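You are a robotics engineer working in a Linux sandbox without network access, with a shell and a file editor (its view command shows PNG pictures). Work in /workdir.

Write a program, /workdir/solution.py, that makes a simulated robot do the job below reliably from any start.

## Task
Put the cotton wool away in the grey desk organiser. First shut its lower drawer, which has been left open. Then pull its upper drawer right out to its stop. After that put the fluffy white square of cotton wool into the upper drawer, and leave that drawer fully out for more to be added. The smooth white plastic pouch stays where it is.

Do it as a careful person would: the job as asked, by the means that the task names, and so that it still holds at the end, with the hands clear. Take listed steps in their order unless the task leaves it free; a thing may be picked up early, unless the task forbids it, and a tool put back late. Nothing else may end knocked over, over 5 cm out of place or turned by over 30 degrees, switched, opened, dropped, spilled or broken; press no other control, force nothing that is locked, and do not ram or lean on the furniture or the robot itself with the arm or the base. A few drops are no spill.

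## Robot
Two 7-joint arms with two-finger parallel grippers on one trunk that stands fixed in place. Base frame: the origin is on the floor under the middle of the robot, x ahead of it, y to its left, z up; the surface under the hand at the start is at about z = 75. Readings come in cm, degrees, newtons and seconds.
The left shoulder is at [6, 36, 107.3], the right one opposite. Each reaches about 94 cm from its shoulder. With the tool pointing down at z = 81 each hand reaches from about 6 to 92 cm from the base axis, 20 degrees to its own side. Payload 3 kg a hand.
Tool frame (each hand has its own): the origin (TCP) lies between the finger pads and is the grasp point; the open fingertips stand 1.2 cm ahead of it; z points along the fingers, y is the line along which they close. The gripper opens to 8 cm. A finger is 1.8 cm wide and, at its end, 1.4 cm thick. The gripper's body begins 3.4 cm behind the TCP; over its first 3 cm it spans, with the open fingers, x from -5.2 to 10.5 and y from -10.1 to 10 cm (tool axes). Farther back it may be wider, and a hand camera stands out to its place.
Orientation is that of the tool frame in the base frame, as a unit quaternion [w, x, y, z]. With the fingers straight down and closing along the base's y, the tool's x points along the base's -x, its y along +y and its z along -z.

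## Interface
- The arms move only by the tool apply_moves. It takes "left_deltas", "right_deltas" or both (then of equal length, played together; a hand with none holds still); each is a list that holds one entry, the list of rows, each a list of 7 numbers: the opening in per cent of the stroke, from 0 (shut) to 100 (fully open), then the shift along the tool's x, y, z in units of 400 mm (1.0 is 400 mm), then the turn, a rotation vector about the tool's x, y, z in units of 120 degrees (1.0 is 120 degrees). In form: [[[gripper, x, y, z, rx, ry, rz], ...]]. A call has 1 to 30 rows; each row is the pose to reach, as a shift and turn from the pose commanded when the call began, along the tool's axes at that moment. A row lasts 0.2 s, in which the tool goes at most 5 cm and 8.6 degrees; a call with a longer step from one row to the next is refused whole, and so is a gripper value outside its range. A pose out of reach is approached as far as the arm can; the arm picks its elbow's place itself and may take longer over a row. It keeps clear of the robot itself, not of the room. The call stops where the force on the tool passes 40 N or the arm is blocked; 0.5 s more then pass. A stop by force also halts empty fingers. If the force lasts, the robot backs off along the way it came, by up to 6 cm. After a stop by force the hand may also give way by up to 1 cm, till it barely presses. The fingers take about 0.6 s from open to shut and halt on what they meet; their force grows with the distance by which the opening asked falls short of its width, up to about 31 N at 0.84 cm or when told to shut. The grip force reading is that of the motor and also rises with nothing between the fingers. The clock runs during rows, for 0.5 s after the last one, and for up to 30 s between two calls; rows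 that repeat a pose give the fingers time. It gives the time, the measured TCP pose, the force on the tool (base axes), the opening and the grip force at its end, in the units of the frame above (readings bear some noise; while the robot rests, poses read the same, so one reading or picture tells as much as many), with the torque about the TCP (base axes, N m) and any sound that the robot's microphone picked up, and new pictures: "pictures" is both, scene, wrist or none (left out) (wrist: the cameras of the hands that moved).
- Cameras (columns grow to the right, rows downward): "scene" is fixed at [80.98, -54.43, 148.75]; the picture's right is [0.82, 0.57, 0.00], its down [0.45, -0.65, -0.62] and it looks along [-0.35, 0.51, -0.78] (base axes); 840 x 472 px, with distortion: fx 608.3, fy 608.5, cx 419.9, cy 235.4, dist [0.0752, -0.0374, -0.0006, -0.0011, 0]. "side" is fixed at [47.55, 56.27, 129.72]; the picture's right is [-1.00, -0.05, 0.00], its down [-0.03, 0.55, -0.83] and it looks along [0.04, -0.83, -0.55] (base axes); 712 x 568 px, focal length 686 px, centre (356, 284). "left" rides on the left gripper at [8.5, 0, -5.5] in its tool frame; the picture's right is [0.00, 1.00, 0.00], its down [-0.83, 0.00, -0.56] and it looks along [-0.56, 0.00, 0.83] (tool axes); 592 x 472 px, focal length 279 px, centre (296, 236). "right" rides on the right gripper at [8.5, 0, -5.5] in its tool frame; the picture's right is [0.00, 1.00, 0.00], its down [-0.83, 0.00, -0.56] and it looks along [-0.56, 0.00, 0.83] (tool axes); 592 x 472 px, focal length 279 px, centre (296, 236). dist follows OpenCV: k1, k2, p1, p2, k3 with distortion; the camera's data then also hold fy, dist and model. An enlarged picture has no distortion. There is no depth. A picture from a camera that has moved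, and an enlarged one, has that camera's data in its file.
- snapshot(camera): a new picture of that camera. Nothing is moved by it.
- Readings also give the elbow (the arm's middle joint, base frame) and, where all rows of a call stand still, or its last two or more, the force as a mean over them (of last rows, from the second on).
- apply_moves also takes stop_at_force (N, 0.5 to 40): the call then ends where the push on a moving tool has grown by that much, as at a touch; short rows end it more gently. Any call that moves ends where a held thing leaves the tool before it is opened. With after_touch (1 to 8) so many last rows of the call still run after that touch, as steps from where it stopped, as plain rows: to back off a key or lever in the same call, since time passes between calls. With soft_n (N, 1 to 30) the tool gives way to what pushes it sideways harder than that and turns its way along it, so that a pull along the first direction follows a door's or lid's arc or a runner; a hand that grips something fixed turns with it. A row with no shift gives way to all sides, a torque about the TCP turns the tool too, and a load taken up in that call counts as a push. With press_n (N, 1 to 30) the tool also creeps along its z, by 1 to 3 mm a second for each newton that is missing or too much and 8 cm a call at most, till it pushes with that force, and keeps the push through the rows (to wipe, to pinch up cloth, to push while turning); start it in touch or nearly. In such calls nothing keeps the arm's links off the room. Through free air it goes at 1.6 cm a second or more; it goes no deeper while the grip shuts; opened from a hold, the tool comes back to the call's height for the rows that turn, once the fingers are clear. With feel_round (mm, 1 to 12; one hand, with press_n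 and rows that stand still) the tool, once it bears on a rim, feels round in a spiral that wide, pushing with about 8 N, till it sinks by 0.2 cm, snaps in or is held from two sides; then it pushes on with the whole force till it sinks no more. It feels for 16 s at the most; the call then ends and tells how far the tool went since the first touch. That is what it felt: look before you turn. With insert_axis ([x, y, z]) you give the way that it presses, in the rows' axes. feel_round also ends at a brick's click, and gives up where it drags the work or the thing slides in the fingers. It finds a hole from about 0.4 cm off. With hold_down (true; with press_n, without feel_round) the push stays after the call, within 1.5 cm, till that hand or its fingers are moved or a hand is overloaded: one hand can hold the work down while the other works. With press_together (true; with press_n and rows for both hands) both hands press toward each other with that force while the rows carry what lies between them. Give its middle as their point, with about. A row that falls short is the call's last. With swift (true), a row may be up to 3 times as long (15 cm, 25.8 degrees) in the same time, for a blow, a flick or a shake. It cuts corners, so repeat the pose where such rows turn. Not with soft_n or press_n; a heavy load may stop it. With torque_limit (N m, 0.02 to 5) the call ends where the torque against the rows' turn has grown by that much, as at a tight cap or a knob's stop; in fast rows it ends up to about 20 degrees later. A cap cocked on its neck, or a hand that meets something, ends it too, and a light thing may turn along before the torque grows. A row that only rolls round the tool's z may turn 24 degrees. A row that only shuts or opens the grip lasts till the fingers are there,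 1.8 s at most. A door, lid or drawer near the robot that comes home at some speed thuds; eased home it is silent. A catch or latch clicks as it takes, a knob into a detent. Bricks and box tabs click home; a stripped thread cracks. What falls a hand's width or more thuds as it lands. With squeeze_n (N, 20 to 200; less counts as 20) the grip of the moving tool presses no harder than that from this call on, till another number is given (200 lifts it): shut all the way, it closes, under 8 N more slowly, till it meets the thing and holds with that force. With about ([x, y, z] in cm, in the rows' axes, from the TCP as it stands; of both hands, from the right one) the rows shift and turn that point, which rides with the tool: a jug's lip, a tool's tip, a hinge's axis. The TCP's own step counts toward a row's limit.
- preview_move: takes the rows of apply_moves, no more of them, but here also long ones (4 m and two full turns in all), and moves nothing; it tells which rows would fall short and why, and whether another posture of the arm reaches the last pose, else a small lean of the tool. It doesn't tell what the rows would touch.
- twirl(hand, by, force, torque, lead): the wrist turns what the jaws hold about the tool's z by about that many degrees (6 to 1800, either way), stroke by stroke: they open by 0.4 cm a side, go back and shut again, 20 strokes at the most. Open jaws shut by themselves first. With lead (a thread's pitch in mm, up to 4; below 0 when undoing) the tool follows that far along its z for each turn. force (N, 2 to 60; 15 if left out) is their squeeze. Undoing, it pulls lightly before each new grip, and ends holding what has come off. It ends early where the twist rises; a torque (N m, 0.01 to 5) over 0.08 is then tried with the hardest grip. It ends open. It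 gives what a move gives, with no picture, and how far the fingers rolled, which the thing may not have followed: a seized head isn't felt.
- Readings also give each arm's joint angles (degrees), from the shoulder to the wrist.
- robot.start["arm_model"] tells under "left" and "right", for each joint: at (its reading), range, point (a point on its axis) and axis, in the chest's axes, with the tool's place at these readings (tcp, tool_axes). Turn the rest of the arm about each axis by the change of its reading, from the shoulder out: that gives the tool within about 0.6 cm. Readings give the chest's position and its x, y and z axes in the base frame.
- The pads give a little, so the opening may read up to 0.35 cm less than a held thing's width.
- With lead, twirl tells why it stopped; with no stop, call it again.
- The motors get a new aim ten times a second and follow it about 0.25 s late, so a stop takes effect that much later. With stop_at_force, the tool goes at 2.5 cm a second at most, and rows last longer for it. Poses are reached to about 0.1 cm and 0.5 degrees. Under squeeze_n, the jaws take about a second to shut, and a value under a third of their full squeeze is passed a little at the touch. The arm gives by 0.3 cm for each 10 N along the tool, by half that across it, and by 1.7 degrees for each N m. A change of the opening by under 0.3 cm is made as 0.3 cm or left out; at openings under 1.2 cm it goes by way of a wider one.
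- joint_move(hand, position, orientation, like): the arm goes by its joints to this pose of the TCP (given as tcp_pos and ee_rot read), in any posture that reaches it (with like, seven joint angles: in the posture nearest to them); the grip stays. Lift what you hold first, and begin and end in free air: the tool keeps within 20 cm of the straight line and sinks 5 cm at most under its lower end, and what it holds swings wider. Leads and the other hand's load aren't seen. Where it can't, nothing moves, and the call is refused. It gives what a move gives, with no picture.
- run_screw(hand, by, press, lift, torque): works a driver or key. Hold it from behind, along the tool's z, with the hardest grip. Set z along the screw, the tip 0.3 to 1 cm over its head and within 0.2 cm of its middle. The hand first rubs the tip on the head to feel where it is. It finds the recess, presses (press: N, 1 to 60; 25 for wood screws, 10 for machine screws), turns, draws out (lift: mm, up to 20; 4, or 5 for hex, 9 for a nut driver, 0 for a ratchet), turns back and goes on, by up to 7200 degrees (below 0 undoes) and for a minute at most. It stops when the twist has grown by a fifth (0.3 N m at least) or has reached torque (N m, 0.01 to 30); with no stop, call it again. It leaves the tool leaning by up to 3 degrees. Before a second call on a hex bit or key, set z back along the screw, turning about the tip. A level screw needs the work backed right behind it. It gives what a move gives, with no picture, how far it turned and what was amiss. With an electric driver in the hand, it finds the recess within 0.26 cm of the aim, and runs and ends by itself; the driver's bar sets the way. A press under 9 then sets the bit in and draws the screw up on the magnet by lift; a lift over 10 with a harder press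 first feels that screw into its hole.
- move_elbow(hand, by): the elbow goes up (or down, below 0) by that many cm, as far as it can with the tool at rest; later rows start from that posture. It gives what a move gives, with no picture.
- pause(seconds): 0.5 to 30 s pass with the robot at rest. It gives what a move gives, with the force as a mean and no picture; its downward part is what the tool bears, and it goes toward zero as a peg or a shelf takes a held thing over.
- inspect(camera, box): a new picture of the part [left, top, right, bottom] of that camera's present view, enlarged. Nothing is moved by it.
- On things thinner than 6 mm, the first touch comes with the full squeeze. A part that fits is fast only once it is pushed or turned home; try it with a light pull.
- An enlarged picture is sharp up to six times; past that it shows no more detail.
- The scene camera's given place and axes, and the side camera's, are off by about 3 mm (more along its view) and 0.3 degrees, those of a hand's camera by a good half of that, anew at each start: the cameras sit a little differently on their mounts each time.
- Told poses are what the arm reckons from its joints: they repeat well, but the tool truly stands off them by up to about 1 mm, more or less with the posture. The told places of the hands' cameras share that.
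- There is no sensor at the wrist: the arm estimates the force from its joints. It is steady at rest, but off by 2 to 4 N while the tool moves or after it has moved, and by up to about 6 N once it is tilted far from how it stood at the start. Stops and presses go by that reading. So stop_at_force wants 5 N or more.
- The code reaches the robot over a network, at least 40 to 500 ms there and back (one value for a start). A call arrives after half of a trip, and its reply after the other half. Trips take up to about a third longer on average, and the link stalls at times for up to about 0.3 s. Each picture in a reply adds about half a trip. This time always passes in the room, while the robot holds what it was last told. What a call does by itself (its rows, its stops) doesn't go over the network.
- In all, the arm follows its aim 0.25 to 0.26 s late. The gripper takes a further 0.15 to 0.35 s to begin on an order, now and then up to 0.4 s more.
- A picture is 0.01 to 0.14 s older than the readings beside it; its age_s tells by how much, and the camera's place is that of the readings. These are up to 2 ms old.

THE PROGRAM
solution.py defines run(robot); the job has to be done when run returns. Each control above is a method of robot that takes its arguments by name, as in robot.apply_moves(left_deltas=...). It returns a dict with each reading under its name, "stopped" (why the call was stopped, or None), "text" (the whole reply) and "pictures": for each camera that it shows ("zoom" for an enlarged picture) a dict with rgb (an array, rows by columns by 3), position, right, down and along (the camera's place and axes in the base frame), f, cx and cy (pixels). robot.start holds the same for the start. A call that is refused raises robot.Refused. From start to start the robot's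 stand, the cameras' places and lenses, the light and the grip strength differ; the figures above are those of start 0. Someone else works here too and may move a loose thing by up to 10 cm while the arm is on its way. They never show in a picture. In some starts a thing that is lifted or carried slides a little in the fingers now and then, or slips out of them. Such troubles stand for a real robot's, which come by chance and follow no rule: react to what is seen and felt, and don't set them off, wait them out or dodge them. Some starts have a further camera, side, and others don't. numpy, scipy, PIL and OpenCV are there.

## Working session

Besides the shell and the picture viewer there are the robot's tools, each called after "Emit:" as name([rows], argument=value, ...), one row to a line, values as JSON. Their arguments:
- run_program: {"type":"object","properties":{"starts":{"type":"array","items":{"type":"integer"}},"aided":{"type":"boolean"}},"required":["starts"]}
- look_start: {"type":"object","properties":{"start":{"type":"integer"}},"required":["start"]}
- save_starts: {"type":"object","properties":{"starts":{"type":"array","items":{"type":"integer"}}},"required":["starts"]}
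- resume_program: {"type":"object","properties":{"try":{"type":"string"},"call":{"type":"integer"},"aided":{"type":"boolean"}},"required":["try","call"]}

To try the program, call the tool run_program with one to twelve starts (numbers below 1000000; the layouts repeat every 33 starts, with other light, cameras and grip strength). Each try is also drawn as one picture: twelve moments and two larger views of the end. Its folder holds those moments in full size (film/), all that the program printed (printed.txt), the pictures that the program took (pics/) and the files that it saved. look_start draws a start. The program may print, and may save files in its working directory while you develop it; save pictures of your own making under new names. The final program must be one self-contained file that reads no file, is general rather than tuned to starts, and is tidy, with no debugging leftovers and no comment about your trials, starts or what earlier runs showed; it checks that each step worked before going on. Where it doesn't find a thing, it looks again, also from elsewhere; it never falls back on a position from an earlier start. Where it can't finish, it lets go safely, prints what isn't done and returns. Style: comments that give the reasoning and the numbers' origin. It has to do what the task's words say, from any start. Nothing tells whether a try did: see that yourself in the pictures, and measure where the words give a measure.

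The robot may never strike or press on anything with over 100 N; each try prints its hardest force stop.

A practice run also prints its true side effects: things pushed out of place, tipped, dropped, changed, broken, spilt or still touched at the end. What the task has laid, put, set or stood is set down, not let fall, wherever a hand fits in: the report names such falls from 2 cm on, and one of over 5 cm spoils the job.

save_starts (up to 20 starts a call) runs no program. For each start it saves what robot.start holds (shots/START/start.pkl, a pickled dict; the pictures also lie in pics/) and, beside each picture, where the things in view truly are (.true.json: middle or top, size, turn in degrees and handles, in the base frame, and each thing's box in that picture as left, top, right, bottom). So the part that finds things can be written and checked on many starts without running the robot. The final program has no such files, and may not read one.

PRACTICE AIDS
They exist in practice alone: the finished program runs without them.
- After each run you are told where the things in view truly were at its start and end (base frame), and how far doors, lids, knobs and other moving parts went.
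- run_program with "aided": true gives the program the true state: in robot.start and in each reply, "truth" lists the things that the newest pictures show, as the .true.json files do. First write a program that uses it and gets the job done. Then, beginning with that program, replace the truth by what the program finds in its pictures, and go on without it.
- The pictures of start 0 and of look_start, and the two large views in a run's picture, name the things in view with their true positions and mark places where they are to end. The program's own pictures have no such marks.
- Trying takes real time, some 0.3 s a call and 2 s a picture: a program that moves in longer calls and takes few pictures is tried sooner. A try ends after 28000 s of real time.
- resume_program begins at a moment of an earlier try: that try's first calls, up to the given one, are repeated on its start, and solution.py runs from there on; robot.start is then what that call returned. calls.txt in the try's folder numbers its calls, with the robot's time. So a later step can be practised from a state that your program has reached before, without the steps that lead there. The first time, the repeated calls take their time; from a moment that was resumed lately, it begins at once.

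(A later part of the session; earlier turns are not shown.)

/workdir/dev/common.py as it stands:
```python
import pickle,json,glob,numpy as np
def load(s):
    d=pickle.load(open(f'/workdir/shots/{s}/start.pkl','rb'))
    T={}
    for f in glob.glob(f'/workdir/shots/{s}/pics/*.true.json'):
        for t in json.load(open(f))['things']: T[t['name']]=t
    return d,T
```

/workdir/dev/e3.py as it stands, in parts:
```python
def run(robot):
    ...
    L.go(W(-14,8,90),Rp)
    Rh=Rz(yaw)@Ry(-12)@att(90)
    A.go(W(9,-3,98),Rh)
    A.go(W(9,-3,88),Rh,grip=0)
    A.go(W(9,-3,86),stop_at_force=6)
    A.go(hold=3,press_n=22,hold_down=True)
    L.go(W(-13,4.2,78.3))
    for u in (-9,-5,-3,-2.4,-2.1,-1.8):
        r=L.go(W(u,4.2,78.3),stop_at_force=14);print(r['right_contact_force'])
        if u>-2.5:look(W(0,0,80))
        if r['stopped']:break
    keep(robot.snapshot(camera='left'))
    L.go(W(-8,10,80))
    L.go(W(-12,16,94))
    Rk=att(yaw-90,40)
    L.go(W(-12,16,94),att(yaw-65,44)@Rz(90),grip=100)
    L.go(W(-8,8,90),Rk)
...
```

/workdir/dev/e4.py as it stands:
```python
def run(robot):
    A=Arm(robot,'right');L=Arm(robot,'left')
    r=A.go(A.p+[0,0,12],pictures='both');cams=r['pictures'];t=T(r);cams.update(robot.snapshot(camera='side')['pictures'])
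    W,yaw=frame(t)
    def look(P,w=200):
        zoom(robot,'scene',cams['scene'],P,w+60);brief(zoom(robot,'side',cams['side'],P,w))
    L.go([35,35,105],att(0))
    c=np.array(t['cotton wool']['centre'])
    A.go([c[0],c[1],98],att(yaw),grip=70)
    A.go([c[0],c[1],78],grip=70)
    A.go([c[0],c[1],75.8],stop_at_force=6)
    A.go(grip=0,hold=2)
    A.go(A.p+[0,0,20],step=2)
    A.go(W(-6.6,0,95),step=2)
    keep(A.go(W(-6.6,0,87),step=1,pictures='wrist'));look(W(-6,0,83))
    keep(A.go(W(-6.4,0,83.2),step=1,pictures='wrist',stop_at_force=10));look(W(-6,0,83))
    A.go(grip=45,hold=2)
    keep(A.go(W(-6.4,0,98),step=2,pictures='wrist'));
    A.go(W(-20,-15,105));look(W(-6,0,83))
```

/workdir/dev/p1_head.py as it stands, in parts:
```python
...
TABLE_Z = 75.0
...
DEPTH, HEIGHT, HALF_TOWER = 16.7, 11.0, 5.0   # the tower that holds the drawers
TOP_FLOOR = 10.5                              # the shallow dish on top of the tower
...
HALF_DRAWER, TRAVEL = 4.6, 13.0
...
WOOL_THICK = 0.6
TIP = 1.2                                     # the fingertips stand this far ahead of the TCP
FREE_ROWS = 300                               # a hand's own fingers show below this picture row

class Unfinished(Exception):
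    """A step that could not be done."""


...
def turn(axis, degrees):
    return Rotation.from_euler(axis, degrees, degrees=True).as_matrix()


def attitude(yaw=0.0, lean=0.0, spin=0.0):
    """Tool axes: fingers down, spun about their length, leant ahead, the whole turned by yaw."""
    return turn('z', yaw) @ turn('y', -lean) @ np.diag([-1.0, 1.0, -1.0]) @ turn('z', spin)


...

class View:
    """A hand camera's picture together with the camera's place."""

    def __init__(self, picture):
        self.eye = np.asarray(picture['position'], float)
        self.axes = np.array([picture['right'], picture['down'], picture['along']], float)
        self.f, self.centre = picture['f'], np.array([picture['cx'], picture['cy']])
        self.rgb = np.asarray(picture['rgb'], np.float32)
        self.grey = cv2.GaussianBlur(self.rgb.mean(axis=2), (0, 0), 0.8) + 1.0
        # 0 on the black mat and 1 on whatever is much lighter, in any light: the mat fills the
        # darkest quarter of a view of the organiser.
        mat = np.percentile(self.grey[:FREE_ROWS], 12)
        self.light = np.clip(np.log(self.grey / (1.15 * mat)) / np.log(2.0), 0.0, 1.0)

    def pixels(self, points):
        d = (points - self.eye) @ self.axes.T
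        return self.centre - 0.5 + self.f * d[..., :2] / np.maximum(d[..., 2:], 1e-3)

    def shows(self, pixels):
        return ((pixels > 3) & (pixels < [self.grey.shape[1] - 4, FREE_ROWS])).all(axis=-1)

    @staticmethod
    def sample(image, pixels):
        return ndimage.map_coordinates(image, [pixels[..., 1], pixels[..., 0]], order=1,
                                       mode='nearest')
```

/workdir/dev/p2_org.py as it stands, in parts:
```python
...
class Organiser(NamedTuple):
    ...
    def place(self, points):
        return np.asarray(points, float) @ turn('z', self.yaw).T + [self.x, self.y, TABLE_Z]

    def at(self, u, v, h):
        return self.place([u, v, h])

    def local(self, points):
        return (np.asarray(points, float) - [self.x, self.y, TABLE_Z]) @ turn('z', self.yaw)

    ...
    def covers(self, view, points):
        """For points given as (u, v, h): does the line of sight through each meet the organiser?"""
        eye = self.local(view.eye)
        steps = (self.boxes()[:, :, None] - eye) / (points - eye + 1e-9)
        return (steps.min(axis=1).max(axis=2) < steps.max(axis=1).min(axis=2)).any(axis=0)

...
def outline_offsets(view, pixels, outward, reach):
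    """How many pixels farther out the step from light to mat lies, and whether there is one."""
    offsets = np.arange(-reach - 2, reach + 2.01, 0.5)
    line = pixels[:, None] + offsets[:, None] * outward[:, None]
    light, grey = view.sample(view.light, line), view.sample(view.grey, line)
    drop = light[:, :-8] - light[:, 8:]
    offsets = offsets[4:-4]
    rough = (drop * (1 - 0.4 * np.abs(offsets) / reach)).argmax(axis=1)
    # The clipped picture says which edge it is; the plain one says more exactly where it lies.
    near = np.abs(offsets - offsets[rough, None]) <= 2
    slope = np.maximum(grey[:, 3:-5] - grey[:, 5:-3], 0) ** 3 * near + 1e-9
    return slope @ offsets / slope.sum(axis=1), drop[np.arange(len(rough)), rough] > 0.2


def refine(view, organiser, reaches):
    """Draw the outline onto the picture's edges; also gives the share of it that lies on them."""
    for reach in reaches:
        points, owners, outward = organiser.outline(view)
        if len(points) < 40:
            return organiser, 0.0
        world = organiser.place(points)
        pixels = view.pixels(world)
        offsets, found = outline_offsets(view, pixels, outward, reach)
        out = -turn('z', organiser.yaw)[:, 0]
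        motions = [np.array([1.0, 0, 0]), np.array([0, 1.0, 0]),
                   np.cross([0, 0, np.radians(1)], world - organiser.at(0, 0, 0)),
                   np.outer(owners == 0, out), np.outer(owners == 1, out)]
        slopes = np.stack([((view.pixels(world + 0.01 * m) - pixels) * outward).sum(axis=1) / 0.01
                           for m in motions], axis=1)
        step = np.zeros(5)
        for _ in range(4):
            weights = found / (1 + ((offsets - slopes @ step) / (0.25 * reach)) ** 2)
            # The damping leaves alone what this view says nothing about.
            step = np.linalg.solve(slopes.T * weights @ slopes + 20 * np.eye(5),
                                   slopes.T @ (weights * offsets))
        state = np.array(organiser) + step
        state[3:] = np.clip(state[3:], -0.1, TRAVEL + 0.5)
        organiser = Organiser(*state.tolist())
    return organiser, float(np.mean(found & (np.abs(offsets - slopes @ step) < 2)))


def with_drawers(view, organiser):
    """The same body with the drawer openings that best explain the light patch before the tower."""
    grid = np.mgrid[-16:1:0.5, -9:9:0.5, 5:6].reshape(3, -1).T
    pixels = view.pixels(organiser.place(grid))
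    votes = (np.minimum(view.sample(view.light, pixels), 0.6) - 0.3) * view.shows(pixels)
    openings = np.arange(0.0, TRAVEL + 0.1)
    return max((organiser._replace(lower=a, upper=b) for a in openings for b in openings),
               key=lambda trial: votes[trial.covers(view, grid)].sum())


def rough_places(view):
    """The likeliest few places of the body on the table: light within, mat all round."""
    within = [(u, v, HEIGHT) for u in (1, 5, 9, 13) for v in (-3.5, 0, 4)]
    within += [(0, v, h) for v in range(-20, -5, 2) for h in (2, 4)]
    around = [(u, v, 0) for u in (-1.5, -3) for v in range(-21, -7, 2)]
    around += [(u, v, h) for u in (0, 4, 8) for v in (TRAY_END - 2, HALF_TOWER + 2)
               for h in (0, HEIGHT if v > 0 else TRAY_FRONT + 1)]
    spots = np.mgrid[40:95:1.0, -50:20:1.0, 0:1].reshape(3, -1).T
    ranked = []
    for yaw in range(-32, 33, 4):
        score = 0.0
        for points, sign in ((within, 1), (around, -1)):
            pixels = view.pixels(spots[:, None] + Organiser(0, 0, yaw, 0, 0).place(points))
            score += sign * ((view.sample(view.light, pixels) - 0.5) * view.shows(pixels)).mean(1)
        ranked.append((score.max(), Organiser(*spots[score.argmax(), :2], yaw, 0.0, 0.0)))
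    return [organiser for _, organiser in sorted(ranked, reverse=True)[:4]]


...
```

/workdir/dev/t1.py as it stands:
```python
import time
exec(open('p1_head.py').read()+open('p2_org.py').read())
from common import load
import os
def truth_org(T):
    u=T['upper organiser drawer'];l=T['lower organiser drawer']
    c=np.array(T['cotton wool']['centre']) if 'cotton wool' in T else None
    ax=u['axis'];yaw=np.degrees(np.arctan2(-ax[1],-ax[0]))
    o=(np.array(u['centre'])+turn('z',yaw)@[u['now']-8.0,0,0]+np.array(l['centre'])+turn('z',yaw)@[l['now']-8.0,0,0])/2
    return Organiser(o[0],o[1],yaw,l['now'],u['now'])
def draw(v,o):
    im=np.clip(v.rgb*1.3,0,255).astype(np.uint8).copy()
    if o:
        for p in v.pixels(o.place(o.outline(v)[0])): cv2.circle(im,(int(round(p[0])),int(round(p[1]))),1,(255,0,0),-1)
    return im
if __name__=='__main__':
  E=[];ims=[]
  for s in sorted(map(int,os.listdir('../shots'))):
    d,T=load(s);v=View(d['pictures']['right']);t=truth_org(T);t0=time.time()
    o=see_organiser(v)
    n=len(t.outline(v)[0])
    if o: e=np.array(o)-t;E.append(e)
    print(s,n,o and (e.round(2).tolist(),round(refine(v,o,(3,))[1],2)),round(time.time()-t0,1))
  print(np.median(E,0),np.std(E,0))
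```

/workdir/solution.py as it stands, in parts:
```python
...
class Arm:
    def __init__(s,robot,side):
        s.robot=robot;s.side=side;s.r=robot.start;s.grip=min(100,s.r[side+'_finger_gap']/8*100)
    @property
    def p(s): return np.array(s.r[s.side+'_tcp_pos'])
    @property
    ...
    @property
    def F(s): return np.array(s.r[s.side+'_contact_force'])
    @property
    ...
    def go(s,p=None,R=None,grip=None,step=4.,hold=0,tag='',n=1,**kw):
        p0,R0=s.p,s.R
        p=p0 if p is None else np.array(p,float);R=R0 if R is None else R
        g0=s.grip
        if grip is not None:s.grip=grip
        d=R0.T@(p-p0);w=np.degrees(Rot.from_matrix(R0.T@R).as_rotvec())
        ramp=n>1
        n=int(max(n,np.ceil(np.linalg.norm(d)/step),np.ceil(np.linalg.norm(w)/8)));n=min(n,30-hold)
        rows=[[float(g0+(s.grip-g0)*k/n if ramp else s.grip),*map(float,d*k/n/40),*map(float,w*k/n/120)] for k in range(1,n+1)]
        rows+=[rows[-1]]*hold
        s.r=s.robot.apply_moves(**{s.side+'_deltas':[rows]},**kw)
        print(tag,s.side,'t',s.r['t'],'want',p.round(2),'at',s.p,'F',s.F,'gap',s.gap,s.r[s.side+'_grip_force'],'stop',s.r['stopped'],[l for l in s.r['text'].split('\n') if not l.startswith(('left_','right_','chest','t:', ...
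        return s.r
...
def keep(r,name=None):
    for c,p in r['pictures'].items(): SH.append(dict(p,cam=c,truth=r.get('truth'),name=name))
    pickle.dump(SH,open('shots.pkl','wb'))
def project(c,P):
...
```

View /workdir/dev/m.png

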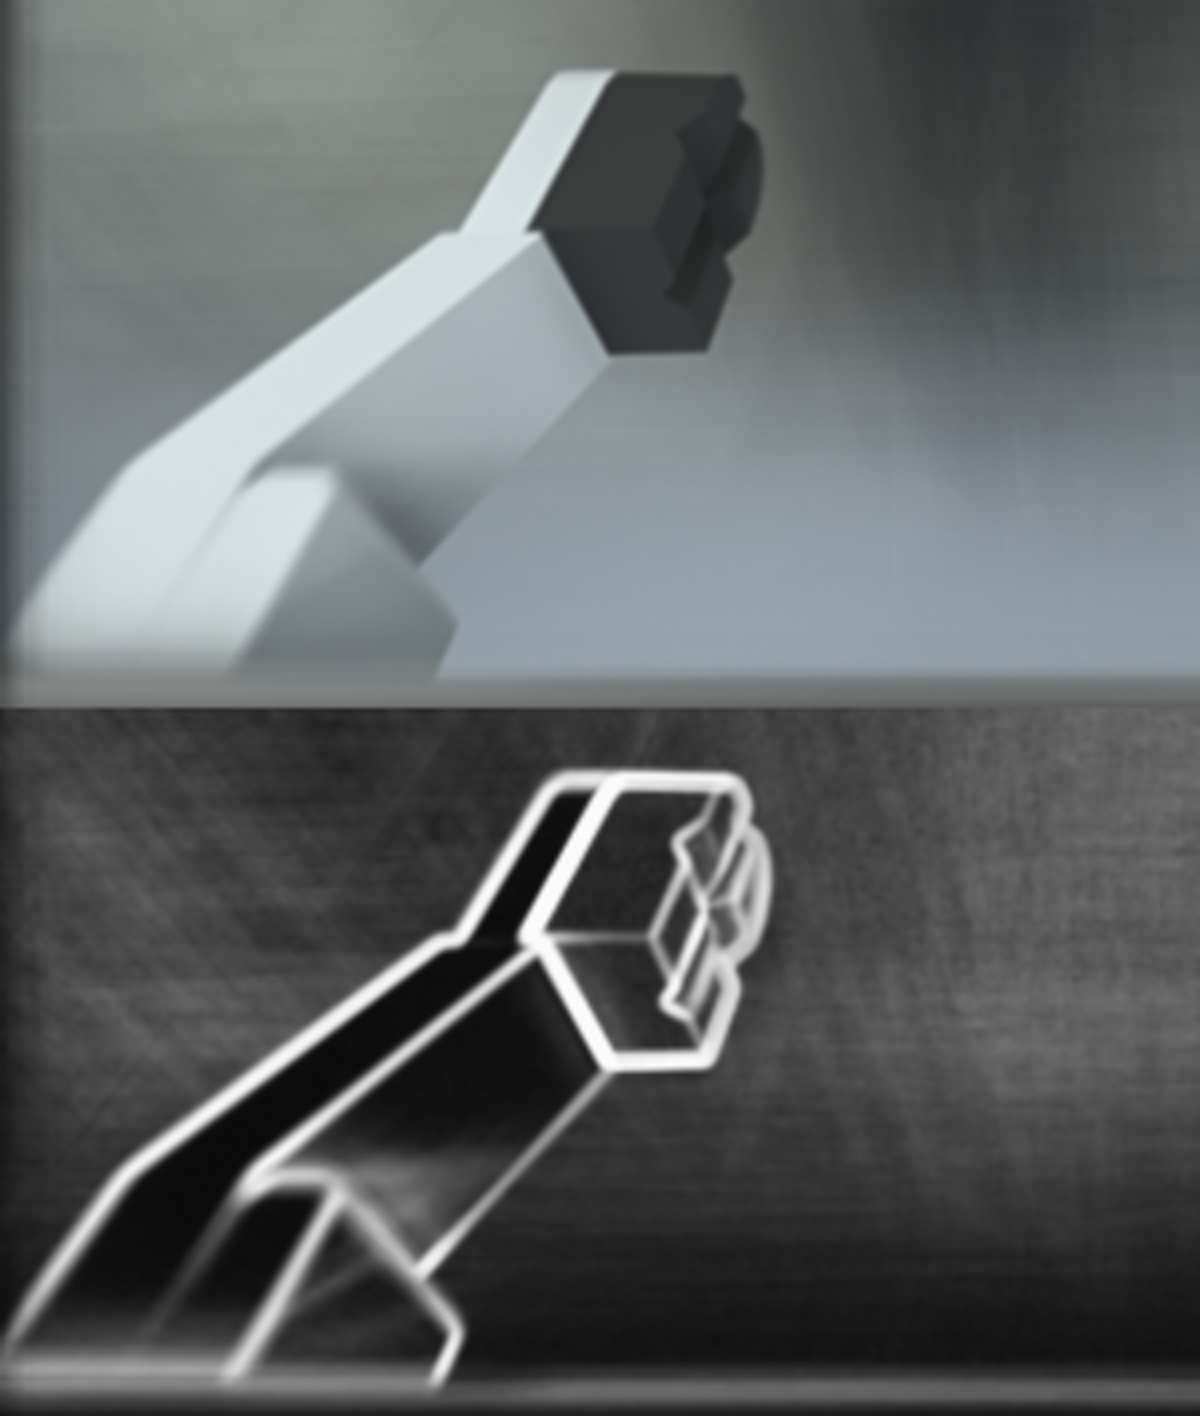

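```bash
cd /workdir/dev; python3 - <<'E'
s=open('p1_head.py').read()
s=s[:s.index('class View:')]+'''class View:
    """A hand camera's picture with the camera's place, corrected by its shift on the mount."""

    def __init__(self, picture, mount_shift=(0.0, 0.0, 0.0)):
        self.axes = np.array([picture['right'], picture['down'], picture['along']], float)
        self.eye = np.asarray(picture['position'], float) + np.asarray(mount_shift) @ self.axes
        self.f = picture['f']
        self.centre = np.array([picture['cx'], picture['cy']]) - 0.5
        self.rgb = np.asarray(picture['rgb'], np.float32)
        # Log brightness, so that contrasts are the same in any light.  It is 0 on the black mat,
        # which fills the darkest part of every view of the organiser.
        level = np.log(cv2.GaussianBlur(self.rgb.mean(axis=2), (0, 0), 0.8) + 1.0)
        self.level = level - np.percentile(level[:FREE_ROWS], 12)

    def project(self, in_camera_axes):
        return self.centre + self.f * in_camera_axes[..., :2] / np.maximum(in_camera_axes[..., 2:],
                                                                           1e-3)

    def pixels(self, points):
        return self.project((points - self.eye) @ self.axes.T)

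    def on_plane(self, pixels, z):
        rays = np.c_[(pixels - self.centre) / self.f, np.ones(len(pixels))] @ self.axes
        return self.eye + rays * (z - self.eye[2]) / np.minimum(rays[:, 2:], -1e-3)

    def shows(self, pixels):
        return ((pixels > 3) & (pixels < [self.level.shape[1] - 4, FREE_ROWS])).all(axis=-1)

    def level_at(self, pixels):
        return ndimage.map_coordinates(self.level, [pixels[..., 1], pixels[..., 0]], order=1,
                                       mode='nearest')

    def light_at(self, pixels):
        """-1 on the mat, 1 on whatever is clearly lighter, 0 out of sight."""
        return np.clip((self.level_at(pixels) - 0.4) / 0.25, -1.0, 1.0) * self.shows(pixels)


def find_mount_shift(view):
    """How far the camera sits off its told place, from where the wide open fingers show."""
    ends = np.array(PAD_EDGES, float)
    ends[..., :2] *= ends[..., 2:] / view.f
    points = np.vstack([np.linspace(a, b, 12)[2:-2] for a, b in ends])
    points = np.vstack([points, points * [-1, 1, 1]])
    outward = np.sign(points[:, :1]) * [1, 0]
    shift = np.zeros(3)
    for step, count, span in ((0.1, 12, 3.0), (0.02, 6, 1.0)):
        trials = shift + step * (np.indices([2 * count + 1] * 3).reshape(3, -1).T - count)
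        pixels = view.project(points - trials[:, None])
        contrast = view.level_at(pixels + span * outward) - view.level_at(pixels - span * outward)
        shift = trials[np.minimum(contrast, 0.8).mean(axis=1).argmax()]
    return shift


'''
s=s.replace('''

class Unfinished''','''# The two edges between a wide open finger and its black pad in a truly mounted camera's picture:
# for each end, pixels to the right of and below the picture's centre, and the depth.
PAD_EDGES = (((142.0, 77.5, 9.8), (164.0, 116.5, 8.4)), ((160.5, 117.5, 8.4), (143.5, 147.5, 9.4)))


class Unfinished''')
open('p1_head.py','w').write(s)
s=open('p2_org.py').read()
a=s.index("    offsets = np.arange(-reach - 2");b=s.index("def refine")
s=s[:a]+'''    offsets = np.arange(-reach - 2, reach + 2.01, 0.5)
    level = view.level_at(pixels[:, None] + offsets[:, None] * outward[:, None])
    offsets, inside, outside = offsets[4:-4], level[:, :-8], level[:, 8:]
    drop = np.minimum(inside - outside, 0.5) * (outside < 0.5)
    rough = (drop * (1 - 0.4 * np.abs(offsets) / reach)).argmax(axis=1)
    # The edge lies where the plain brightness falls most steeply.
    slope = np.maximum(np.exp(level[:, 3:-5]) - np.exp(level[:, 5:-3]), 0)
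    slope = slope ** 3 * (np.abs(offsets - offsets[rough, None]) <= 3) + 1e-9
    return slope @ offsets / slope.sum(axis=1), drop[np.arange(len(rough)), rough] > 0.2


'''+s[b:]
s=s.replace("""    pixels = view.pixels(organiser.place(grid))
    votes = (np.minimum(view.sample(view.light, pixels), 0.6) - 0.3) * view.shows(pixels)
""","""    # A drawer's inside can be as dark as the mat, so darkness counts for less than light.
    votes = np.maximum(view.light_at(view.pixels(organiser.place(grid))), -0.4)
""").replace("((view.sample(view.light, pixels) - 0.5) * view.shows(pixels)).mean(1)","view.light_at(pixels).mean(axis=1)")
open('p2_org.py','w').write(s)
s=open('t1.py').read()
s=s.replace("v=View(d['pictures']['right']);","m=find_mount_shift(View(d['pictures']['right']));ims+=[m,find_mount_shift(View(d['pictures']['left']))];v=View(d['pictures']['right'],m);").replace("    print(s,n,","    if n>135:print(s,n,m.round(2),").replace("if o: e=","if o and n>135: e=")+"  print(np.mean(ims,0),np.std(ims,0),np.abs(ims).max(0))\n"
open('t1.py','w').write(s)
E
python3 t1.py
cat > t4.py <<'E'
from t1 import *
R={}
for s in sorted(map(int,os.listdir('../shots'))):
    d,T=load(s);v=View(d['pictures']['left'],find_mount_shift(View(d['pictures']['left'])))
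    mat=v.rgb[:300][v.level[:300]<0.15].mean(0)
    for n in ('cotton wool','white plastic pouch'):
        c=np.array(T[n]['centre']);px=v.pixels(c+np.mgrid[-5:5:.2,-5:5:.2,0:1].reshape(3,-1).T);ok=v.shows(px)
        if ok.mean()<.3:continue
        q=px[ok].round().astype(int);col=v.rgb[q[:,1],q[:,0]].mean(0)
        dog=cv2.GaussianBlur(v.level,(0,0),1.5)-cv2.GaussianBlur(v.level,(0,0),4)
        R.setdefault(n,[]).append([np.log(col[2]/col[0]),np.log(col[2]/col[0]*mat[0]/mat[2]),np.median(np.abs(dog[q[:,1],q[:,0]])),np.median(v.level_at(px[ok]))])
for n in R:print(n,len(R[n]));print(np.percentile(R[n],[0,10,50,90,100],axis=0).round(4))
E
python3 t4.py
```

```text
1 205 [ 0.    0.2  -0.08] ([-0.03, 0.0, 0.03, 0.0, 0.02], 0.96) 0.4
2 161 [ 0.    0.06 -0.22] ([0.14, 0.22, 0.52, -0.03, -0.03], 0.97) 0.4
4 144 [-0.08 -0.18 -0.1 ] ([-0.13, 0.04, 0.13, -0.01, 0.02], 0.99) 0.4
8 220 [ 0.08 -0.12  0.16] ([0.37, 0.08, -0.6, 0.27, 0.38], 0.89) 0.4
9 166 [-0.1   0.08  0.06] ([-0.04, 0.13, -0.06, -0.04, -0.06], 0.97) 0.4
10 172 [-0.04  0.2   0.14] ([-0.12, 0.09, 0.5, -0.06, -0.06], 0.95) 0.4
13 167 [ 0.    0.02 -0.32] ([0.04, 0.14, 0.63, -0.06, -0.09], 0.95) 0.4
14 173 [ 0.04 -0.02  0.14] ([0.02, 0.19, 0.38, -0.07, -0.09], 0.96) 0.4
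15 140 [-0.04 -0.02 -0.34] ([0.0, 0.15, 0.54, -0.03, -0.01], 1.0) 0.4
16 174 [ 0.    0.08 -0.48] ([0.03, 0.19, 0.44, -0.06, -0.11], 0.95) 0.4
17 136 [ 0.02  0.02 -0.1 ] ([-0.02, 0.12, 0.09, -0.07, -0.08], 0.99) 0.4
19 161 [-0.06 -0.04  0.26] ([0.06, 0.03, 0.18, -0.03, -0.03], 0.99) 0.4
20 214 [-0.1  -0.04  0.22] ([0.51, 0.04, -0.83, 0.28, 0.4], 0.95) 0.4
21 162 [ 0.02  0.02 -0.32] ([-0.15, 0.4, -0.09, -0.03, -0.09], 0.98) 0.4
22 199 [ 0.04 -0.02 -0.4 ] ([0.23, -0.06, -0.86, 0.18, 0.26], 0.95) 0.4
23 144 [ 0.04 -0.06  0.06] ([-0.12, 0.21, 0.42, -0.04, -0.02], 0.98) 0.3
26 208 [-0.26  0.14  0.1 ] ([-0.05, -0.14, -0.08, 0.06, 0.14], 0.98) 0.4
27 142 [-0.08  0.24  0.22] ([0.01, 0.01, -0.43, 0.05, 0.12], 0.97) 0.4
28 150 [-0.14 -0.1  -0.28] ([-0.03, 0.13, -0.04, 0.02, 0.04], 0.98) 0.4
29 161 [-0.24 -0.02 -0.16] ([-0.06, -0.02, 0.08, -0.01, 0.02], 0.96) 0.4
30 166 [ 0.04  0.12 -0.08] ([-0.06, 0.02, -0.1, -0.04, -0.05], 0.96) 0.5
31 152 [ 0.   -0.14  0.06] ([-0.02, 0.06, 0.2, -0.03, -0.01], 1.0) 0.4
32 171 [0.1  0.06 0.18] ([-0.2, 0.26, 0.69, -0.07, -0.1], 0.97) 0.5
33 141 [-0.1  -0.04 -0.3 ] ([-1.42, 0.15, 4.87, -1.48, -3.0], 0.76) 0.4
35 140 [-0.14 -0.06 -0.2 ] ([0.05, 0.06, 0.07, 0.0, 0.03], 0.99) 0.4
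37 149 [ 0.18 -0.08  0.22] ([0.05, 0.23, -0.05, -0.01, 0.02], 0.99) 0.4
38 155 [-0.06  0.02  0.02] ([-0.03, 0.15, 0.13, -0.01, 0.01], 0.99) 0.4
44 150 [ 0.1   0.   -0.28] ([-0.1, -0.14, 0.05, 0.01, 0.08], 0.99) 0.4
5005 154 [0.06 0.1  0.08] ([-0.16, 0.05, 0.23, -0.06, -0.04], 0.97) 0.4
70007 172 [ 0.06 -0.02 -0.06] ([-0.67, 0.06, 2.83, -0.7, 4.85], 0.79) 0.4
80008 171 [-0.1   0.08  0.  ] ([-0.01, -0.0, 0.52, -0.07, -0.08], 0.98) 0.4
900009 167 [-0.06 -0.02 -0.18] ([0.0, 0.13, 0.22, -0.05, -0.07], 0.95) 0.4
[-0.02646913  0.08355831  0.1273463  -0.0313076  -0.0169773 ] [0.30501109 0.11142213 1.01404681 0.29414497 1.01312306]
[ 0.00245283  0.01566038 -0.00245283] [0.10765784 0.10279141 0.19558722] [0.34 0.3  0.66]Traceback (most recent call last):
  File "/workdir/dev/t4.py", line 7, in <module>
    c=np.array(T[n]['centre']);px=v.pixels(c+np.mgrid[-5:5:.2,-5:5:.2,0:1].reshape(3,-1).T);ok=v.shows(px)
               ~^^^
KeyError: 'white plastic pouch'
```

```bash
cd /workdir/dev; sed -i "s/+ 20 \* np.eye(5),/+ np.diag([2, 2, 0.3, 10, 10]),/" p2_org.py; python3 t1.py | tail -2; sed -i "s/        c=np.array(T\[n\]/        if n not in T:continue\n        c=np.array(T[n]/" t4.py; python3 t4.py
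```

```text
[-0.02801914  0.08281688  0.18290095 -0.04129697 -0.0389229 ] [0.14620204 0.11690216 0.39621559 0.08919053 0.6184882 ]
[ 0.00245283  0.01566038 -0.00245283] [0.10765784 0.10279141 0.19558722] [0.34 0.3  0.66]
cotton wool 33
[[-0.1634 -0.1394  0.0058  0.8077]
 [-0.1041 -0.1204  0.0063  1.661 ]
 [-0.0176 -0.05    0.007   1.7511]
 [ 0.1289 -0.0175  0.0077  1.7967]
 [ 0.1487  0.0266  0.0082  1.8418]]
white plastic pouch 52
[[-0.0139  0.014   0.0027  0.767 ]
 [ 0.0584  0.0417  0.003   1.5381]
 [ 0.1396  0.09    0.0036  1.6167]
 [ 0.2637  0.1162  0.0049  1.6999]
 [ 0.3205  0.1702  0.0064  1.7945]]
```

```bash
cd /workdir/dev; cat > p3_wool.py <<'E'
# ----------------------------------------------------------------------------- seeing the wool

class Wool(NamedTuple):
    centre: np.ndarray
    yaw: float      # the way its shorter side runs
    size: tuple     # along that way and across it
    whole: bool     # all of it was in the picture


def white_patches(view):
    """Outlines, in pixels, of the bright patches that have a crisp edge; the crispest first."""
    # In red the wool stands out best from the bluish pouch and the grey-green organiser.
    red = np.log(cv2.GaussianBlur(view.rgb[..., 0], (0, 0), 1.2) + 1.0)
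    steep = np.hypot(*np.gradient(red))
    patches = []
    for cut in np.percentile(red[:FREE_ROWS], 99.5) - np.arange(0.1, 0.7, 0.05):
        mask = cv2.morphologyEx(np.uint8(red[:FREE_ROWS + 2] > cut), cv2.MORPH_OPEN,
                                cv2.getStructuringElement(cv2.MORPH_ELLIPSE, (7, 7)))
        for contour in cv2.findContours(mask, cv2.RETR_EXTERNAL, cv2.CHAIN_APPROX_NONE)[0]:
            rim = contour[:, 0]
            seen = rim[view.shows(rim)]
            if len(seen) > 80:
                patches.append((np.percentile(steep[seen[:, 1], seen[:, 0]], 20), rim))
    patches.sort(key=lambda patch: -patch[0])
    return [rim for crispness, rim in patches if crispness > 0.03]


def see_wool(view, organiser):
    """The wool lying on the table, or None.  The pouch is too large to pass for it."""
    cut_off = None
    for rim in white_patches(view):
        ground = view.on_plane(rim, TABLE_Z + WOOL_THICK)
        flat = np.float32(ground[:, :2])
        moments = cv2.moments(flat)
        # Spread out it covers 175 square cm, folded half of that; the pouch covers 235.
        if not 45 < moments['m00'] < 205:
            continue
        if organiser.covers(view, organiser.local(0.8 * ground + 0.2 * ground.mean(0))).mean() > 0.5:
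            continue
        centre = np.array([moments['m10'], moments['m01']]) / moments['m00']
        # A squarish shape's corners point where the area's fourth-order moment does.
        z = (flat - centre) @ [1, 1j]
        wedges = (z.conj() * np.roll(z, -1)).imag
        yaw = np.degrees(np.angle(-np.sum(z ** 4 * wedges) * wedges.sum())) / 4
        size = np.ptp(ground @ turn('z', yaw), axis=0)[:2]
        if size[0] > size[1]:
            yaw, size = yaw - np.copysign(90, yaw), size[::-1]
        wool = Wool(centre, yaw, tuple(size), bool(view.shows(rim).all()))
        if wool.whole:
            return wool
        # A patch cut off by the picture's edge could be the pouch, which is bluer than the mat.
        inside = np.int32(0.5 * rim + 0.5 * rim.mean(axis=0))
        tint = view.rgb[inside[:, 1], inside[:, 0]].mean(0) / view.rgb[view.level < 0.15].mean(0)
        if cut_off is None and tint[2] < 1.03 * tint[0]:
            cut_off = wool
    return cut_off


E
cat > p4_hand.py <<'E'
# ------------------------------------------------------------------------------------- the arms

class Pose(NamedTuple):
    """A point on a hand's way; what is left out stays as it was."""
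    position: np.ndarray = None
    axes: np.ndarray = None
    gap: float = None


class Hand:
    """One arm, moved by poses in the base frame, with its camera."""

    def __init__(self, robot, side):
        self.robot, self.side, self.reply = robot, side, robot.start
        self.aim = Pose(self.position, self.axes, min(self.gap, WIDE))
        self.mount_shift = np.zeros(3)

    @property
    def position(self):
        return np.array(self.reply[f'{self.side}_tcp_pos'], float)

    @property
    def axes(self):
        return Rotation.from_quat(np.roll(self.reply[f'{self.side}_ee_rot'], -1)).as_matrix()

    @property
    def gap(self):
        return self.reply[f'{self.side}_finger_gap']

    @property
    def force(self):
        return np.array(self.reply[f'{self.side}_contact_force'], float)

    def look(self):
        self.reply = self.robot.snapshot(camera=self.side)
        return View(self.reply['pictures'][self.side], self.mount_shift)

    def calibrate(self):
        """The fingers must be wide open."""
        self.mount_shift = find_mount_shift(self.look())

    def move(self, *poses, stride=4.0, **options):
        """Go through the poses in straight lines, stride cm a row; False if stopped on the way."""
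        way = [self.aim]
        for pose in poses:
            last = way[-1]
            goal = Pose(*(old if new is None else new for old, new in zip(last, pose)))
            shift = np.asarray(goal.position) - last.position
            twist = Rotation.from_matrix(last.axes.T @ goal.axes).as_rotvec()
            count = int(max(np.linalg.norm(shift) / stride, np.linalg.norm(twist) / ROW_TURN)) + 1
            way += [Pose(last.position + s * shift,
                         last.axes @ Rotation.from_rotvec(s * twist).as_matrix(), goal.gap)
                    for s in np.arange(1, count + 1) / count]
        return all(self._play(way[i:i + 30], options) for i in range(1, len(way), 30))

    def _play(self, way, options):
        origin, axes, _ = self.aim
        rows = [[100.0 * pose.gap / WIDE, *((pose.position - origin) @ axes / 40).tolist(),
                 *(Rotation.from_matrix(axes.T @ pose.axes).as_rotvec(degrees=True) / 120).tolist()]
                for pose in way]
        self.reply = self.robot.apply_moves(**{f'{self.side}_deltas': [rows]}, **options)
        self.aim = way[-1]
        miss = np.linalg.norm(self.position - self.aim.position)
        skew = np.degrees(Rotation.from_matrix(self.axes.T @ self.aim.axes).magnitude())
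        if self.reply['stopped'] or miss > 0.4 or skew > 1.5:
            # The robot now counts its rows from where the tool got to.
            self.aim = Pose(self.position, self.axes, self.aim.gap)
        return not self.reply['stopped'] and miss < 1.0 and skew < 4.0

    def travel(self, *poses, **options):
        """A move through free air, which has to arrive."""
        if not self.move(*poses, **options):
            raise Unfinished(f'the {self.side} hand did not get where it was sent')

    def feel(self, position, force, stride=0.2):
        """Creep toward a position; True if something stopped the hand before it."""
        self.move(Pose(position), stride=stride, stop_at_force=force)
        return bool(self.reply['stopped'])

    def rise(self, z):
        self.move(Pose(np.r_[self.aim.position[:2], max(z, self.aim.position[2])]), stride=2.5)


E
cat > p5_job.py <<'E'
# -------------------------------------------------------------------------------------- the job

class Job:
    def __init__(self, robot):
        self.left, self.right = Hand(robot, 'left'), Hand(robot, 'right')
        self.organiser = None
        self.holding = False

    def observe(self, hand):
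        """Bring the organiser's place up to date; gives how far it has moved, inf if not seen."""
        before, now = self.organiser, see_organiser(hand.look(), self.organiser)
        if now is None:
            return np.inf
        self.organiser = now
        corners = [(-TRAVEL, 0, 0), (DEPTH, 0, 0)]
        return np.abs(now.place(corners) - before.place(corners)).max() if before else 99.0

    def find_organiser(self):
        """Measure the organiser from close above its front, seeking it from on high if need be."""
        lookouts = [(60, -24, 106), (50, -24, 108), (60, -8, 106), (60, -40, 106)]
        known = self.organiser is not None
        for _ in range(10):
            if known:
                o = self.organiser
                self.right.move(Pose(o.at(-3, -3, 26), attitude(o.yaw), WIDE))
            elif lookouts:
                self.right.move(Pose(np.array(lookouts.pop(0), float), attitude(), WIDE))
            else:
                break
            moved = self.observe(self.right)
            if known and moved < 3:
                return
            known = np.isfinite(moved)
        raise Unfinished('the organiser was not found')

    def park_left(self):
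        self.left.travel(Pose(np.array([48.0, 27.0, 103.0]), attitude(-20), WIDE))

    def prepare(self):
        self.park_left()
        self.right.travel(Pose(gap=WIDE))
        self.left.calibrate()
        self.right.calibrate()

    def hold_organiser(self):
        """Press the right fingertips into the dish on the tower, nearly in line with the drawers."""
        hand = self.right
        for _ in range(4):
            self.find_organiser()
            o = self.organiser
            # Spun so that its camera is out of the left hand's way; leant for the sake of reach.
            axes = attitude(o.yaw, 12, -90)
            hand.travel(Pose(o.at(9, -2, 22), axes, 0.0))
            if 1.5 < self.observe(hand):
                continue
            self.organiser = o
            touch = o.at(9, -2, TOP_FLOOR + TIP)
            hand.travel(Pose(touch + [0, 0, 1.3]), stride=2.5)
            if hand.feel(touch - [0, 0, 0.8], 6) and abs(hand.position[2] - touch[2]) < 0.5:
                hand.move(Pose(), Pose(), Pose(), Pose(), press_n=HOLD_N, hold_down=True,
                          insert_axis=(-axes[2]).tolist())
                self.holding = hand.force[2] > HOLD_N / 2
                if self.holding:
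                    return
            self.release_organiser()
        raise Unfinished('the organiser could not be held down')

    def release_organiser(self):
        self.right.rise(TABLE_Z + 24)
        self.holding = False

    def view_drawers(self):
        """With the organiser held, measure both drawers from the left, where they show side-on."""
        for _ in range(3):
            if not self.holding:
                self.hold_organiser()
            o = self.organiser
            for u, v in ((-7, 13), (-12, 16)):
                self.left.travel(Pose(o.at(u, v, 23), attitude(o.yaw - 80, 15), WIDE))
                moved = self.observe(self.left)
                if np.isfinite(moved):
                    break
            if moved < 2 and self.left.reply['right_contact_force'][2] > HOLD_N / 2:
                return self.organiser
            self.park_left()
            self.release_organiser()
        raise Unfinished('the drawers could not be measured')

    def shut_lower(self):
        for _ in range(3):
            if self.view_drawers().lower < PLAY:
                return
            self.push_lower()
        if self.view_drawers().lower >= PLAY:
            raise Unfinished('the lower drawer does not go home')

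    def push_lower(self):
        """Push the left end of the lower front with shut fingers, from ahead and to the left.

        The fingers are hardly longer than the upper drawer's overhang.  Coming in aslant keeps the
        palm off that drawer, and turning the hand over keeps its camera off the table.
        """
        hand, o = self.left, self.organiser
        nose = 1.7  # the fingers' foremost corner is this far ahead of the TCP along u

        def pose(u, v, h, lean):
            return Pose(o.at(u - nose, v, h), attitude(o.yaw - 52, lean, 180), 0.0)

        half_turned = Pose(o.at(-14, 15, 23), attitude(o.yaw - 66, 25, 90), 0.0)
        # The wrist allows the full lean only once the arm is well stretched.
        begin = -o.lower - 1.5
        lean = 47 + 0.9 * begin
        hand.travel(half_turned, pose(min(begin, -9), 6, 15, 36), pose(min(begin, -7), 4.2, 3.5, lean))
        hand.move(pose(-1, 4.2, 3.5, 47), stride=0.5, stop_at_force=DRAWER_N)
        hand.feel(pose(OVERRUN, 4.2, 3.5, 47).position, STOP_N, stride=0.12)
        hand.travel(pose(-6, 8, 5, 41), pose(-9, 12, 17, 36), half_turned)

    def open_upper(self):
        for _ in range(3):
            self.pull_upper()
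            if self.view_drawers().upper > TRAVEL - PLAY:
                return
        raise Unfinished('the upper drawer does not come out to its stop')

    def pull_upper(self):
        """Hook one finger of the wide open hand behind the upper drawer's front and draw it out."""
        hand, o = self.left, self.organiser
        hook = -3.6  # the TCP's u, counted from the drawer's face, when the finger bears on it
        room = o.upper - 1.9  # the gap less the front wall and a finger's thickness
        if room < 0.2:
            raise Unfinished('the upper drawer is too far in for a finger')
        u = -o.upper + hook + min(room / 2 - 0.15, 1.0)
        axes = attitude(o.yaw - 90, 42)
        hand.travel(Pose(o.at(u - 1, 7, 16), axes, WIDE), Pose(o.at(u, 1.6, 12.3)))
        if not hand.feel(o.at(u, 1.6, 9.9), 6, stride=0.3):
            hand.feel(o.at(hook - TRAVEL + 1, 1.6, 9.9), DRAWER_N, stride=0.5)
            hand.feel(o.at(hook - TRAVEL - OVERRUN, 1.6, 9.9), STOP_N, stride=0.12)
            u = min(o.local(hand.position)[0] + 1.0, u)
        hand.travel(Pose(o.at(u, 1.6, o.local(hand.position)[2])), Pose(), Pose(o.at(u, 4, 16)),
                    stride=2.0)

    def find_wool(self):
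        """End close above the wool, lined up with it, having just seen all of it from there."""
        hand = self.right
        lookouts = [(48, -2, 104), (38, -2, 104), (60, 0, 102), (44, -26, 104), (46, 12, 102)]
        wool = None
        for _ in range(12):
            if wool:
                hand.rise(TABLE_Z + 16)
                hand.move(Pose(np.r_[wool.centre, TABLE_Z + 16], attitude(wool.yaw), PINCH))
            elif lookouts:
                hand.move(Pose(np.array(lookouts.pop(0), float), attitude(0, -10), PINCH))
            else:
                break
            before, wool = wool, see_wool(hand.look(), self.organiser)
            if before and wool and wool.whole and np.linalg.norm(wool.centre - before.centre) < 1.5:
                return wool
        raise Unfinished('the cotton wool was not found')

    def pick_wool(self):
        hand, wool = self.right, self.find_wool()
        touch = np.r_[wool.centre, TABLE_Z + WOOL_THICK + TIP]
        hand.travel(Pose(touch + [0, 0, 7], attitude(wool.yaw), PINCH), Pose(touch + [0, 0, 1]), stride=2.5)
        hand.feel(touch - [0, 0, 0.7], 5)
        hand.look()
        hand.move(Pose(gap=0.0))
        hand.move(Pose(np.r_[wool.centre, TABLE_Z + CARRY_H]), stride=2.0)
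        hand.look()
        return hand.gap > 0.15

    def lay_wool(self):
        hand, o = self.right, self.organiser

        def pose(u, v, h, dip=0, roll=0, gap=None):
            o = self.organiser
            return Pose(o.at(u, v, h), turn('z', o.yaw) @ turn('x', roll) @ attitude(0, -dip), gap)

        if not hand.move(pose(-6.8, 0, CARRY_H, dip=10), stride=2.0):
            return False
        hand.look()
        if not hand.move(pose(-6.8, 0, 16.2, dip=10), pose(-5.6, 0, 15.7, dip=10), pose(-6.2, 0, 13), stride=0.7):
            return False
        hand.look()
        hand.move(pose(-6.3, 3.0, 12.5), pose(-6.3, 2.4, 11.2, roll=18), pose(-6.2, -0.5, 9, roll=18),
                  stride=0.8)
        hand.look()
        hand.move(pose(-6.2, 0.1, 9.7, roll=10), Pose(gap=4.2), pose(-6.2, 0, 11.6), stride=1.0)
        hand.move(Pose(gap=WIDE))
        hand.rise(TABLE_Z + 16)
        hand.look()
        return True

    def pat_wool(self):
        hand, o = self.right, self.organiser
        hand.travel(Pose(o.at(-2.4, -0.8, 16), attitude(o.yaw)), Pose(gap=0.0))
        for u in (-2.4, -10.4, -6.4):
            hand.travel(Pose(o.at(u, -0.8, 13.5)), Pose(), Pose(o.at(u, -0.8, 11.5)), stride=2.0)
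            hand.feel(o.at(u, -0.8, 8.3), 8, stride=0.5)
            hand.rise(TABLE_Z + 13.5)

    def stow_wool(self):
        self.park_left()
        self.release_organiser()
        self.find_organiser()
        for _ in range(3):
            if self.pick_wool() and self.lay_wool():
                self.pat_wool()
                break
            self.right.move(Pose(gap=WIDE))
            self.right.rise(TABLE_Z + 24)
            self.right.look()
        self.right.rise(TABLE_Z + 20)
        self.find_organiser()


def run(robot):
    job = Job(robot)
    try:
        job.prepare()
        job.shut_lower()
        job.open_upper()
        job.stow_wool()
    except (Unfinished, robot.Refused) as reason:
        print('Not done:', reason)
E
python3 - <<'E'
s=open('p1_head.py').read()
s=s.replace('''# The two edges between''','''WIDE = 8.0                                    # the jaws' full opening
ROW_TURN = np.radians(8.0)                    # a row may turn 8.6 degrees
HOLD_N = 26.0
DRAWER_N = 28.0
STOP_N = 7.0
OVERRUN = 0.5
PLAY = 0.25
PINCH = 5.6
CARRY_H = 19.0
# The two edges between''')
open('p1_head.py','w').write(s)
E
cat > dbg.py <<'E'


# ---- practice logging
import pickle as _pk, sys as _sys, zlib as _zl
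_run=run
class _Log:
    def __init__(s,r): s.r=r;s.start=r.start;s.Refused=r.Refused;s.n=0;s.shots=[]
    def __getattr__(s,name):
        def call(**k):
            o=getattr(s.r,name)(**k);s.n+=1
            f=_sys._getframe(1);st=[]
            while f and f.f_code.co_name!='run':
                if f.f_code.co_name not in('_play','<genexpr>','move','look','travel'):st.append(f.f_code.co_name)
                f=f.f_back
            who='<'.join(st[:2])
            if name=='apply_moves':
                h='left' if 'left_deltas' in k else 'right'
                x=[l[:150].replace('the force on the tool changed by as much as was asked','FELT').split(';')[0] if 'FELT' in l or 'changed by' in l else l[:200] for l in o['text'].split('\n') if not l.startswith(('left_','right_','chest','t:')) and 'joints allow' not in l]
                print(s.n,o['t'],who,h[0],o[h+'_tcp_pos'],'F',o[h+'_contact_force'],'g',o[h+'_finger_gap'],('RF',o['right_contact_force']) if h=='left' and 'stop_at_force' in k else '',[int(a) for a in o[h+'_joint angles']],*x)
            for c,p in (o.get('pictures') or {}).items():
                s.shots.append(dict(p,cam=c,truth=o.get('truth'),name=who,call=s.n,read={a:b for a,b in o.items() if a.startswith(c)}))
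                t={a['name']:a for a in o.get('truth') or []};w=t.get('cotton wool')
                print(s.n,'shot',len(s.shots)-1,who,[t[a]['now'] for a in t if 'now' in t[a]],w and (w['centre'],w['top_z']))
            return o
        return call
_so,_sw,_fm=see_organiser,see_wool,find_mount_shift
def see_organiser(v,e=None):
    o=_so(v,e);print('    org',o and (np.round(o,2).tolist(),round(refine(v,o,(3,))[1],2)));return o
def see_wool(*a,**k):
    o=_sw(*a,**k);print('    wool',o and [np.round(x,2).tolist() for x in o[:4]]);return o
_M=[]
def find_mount_shift(v):
    o=_fm(v);_M.append(o);print('    mount',o.round(2));return o
def run(robot):
    r=_Log(robot)
    import io,contextlib
    b=io.StringIO()
    try:
        with contextlib.redirect_stdout(b): _run(r)
    finally:
        open('log.txt','w').write(b.getvalue())
        for p in r.shots:
            if len(_M)>1:p['mount']=_M[p['cam']=='right']
        _pk.dump(r.shots,open('shots.pkl','wb'))
        for l in b.getvalue().split('\n'):
            if any(k in l for k in('ot done','reach','held','sound','heard','left the','passed','block')):print(l[:40],l[-170:])
E
cat > build.sh <<'E'
cd /workdir/dev; cat p1_head.py p2_org.py p3_wool.py p4_hand.py p5_job.py > clean.py; cat clean.py "$@" > ../solution.py; python3 -c "import ast;ast.parse(open('../solution.py').read())"
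E
sh build.sh dbg.py; df -h /workdir | tail -1
```

```text
/dev/vda        252G  1.9G   80G   3% /
```

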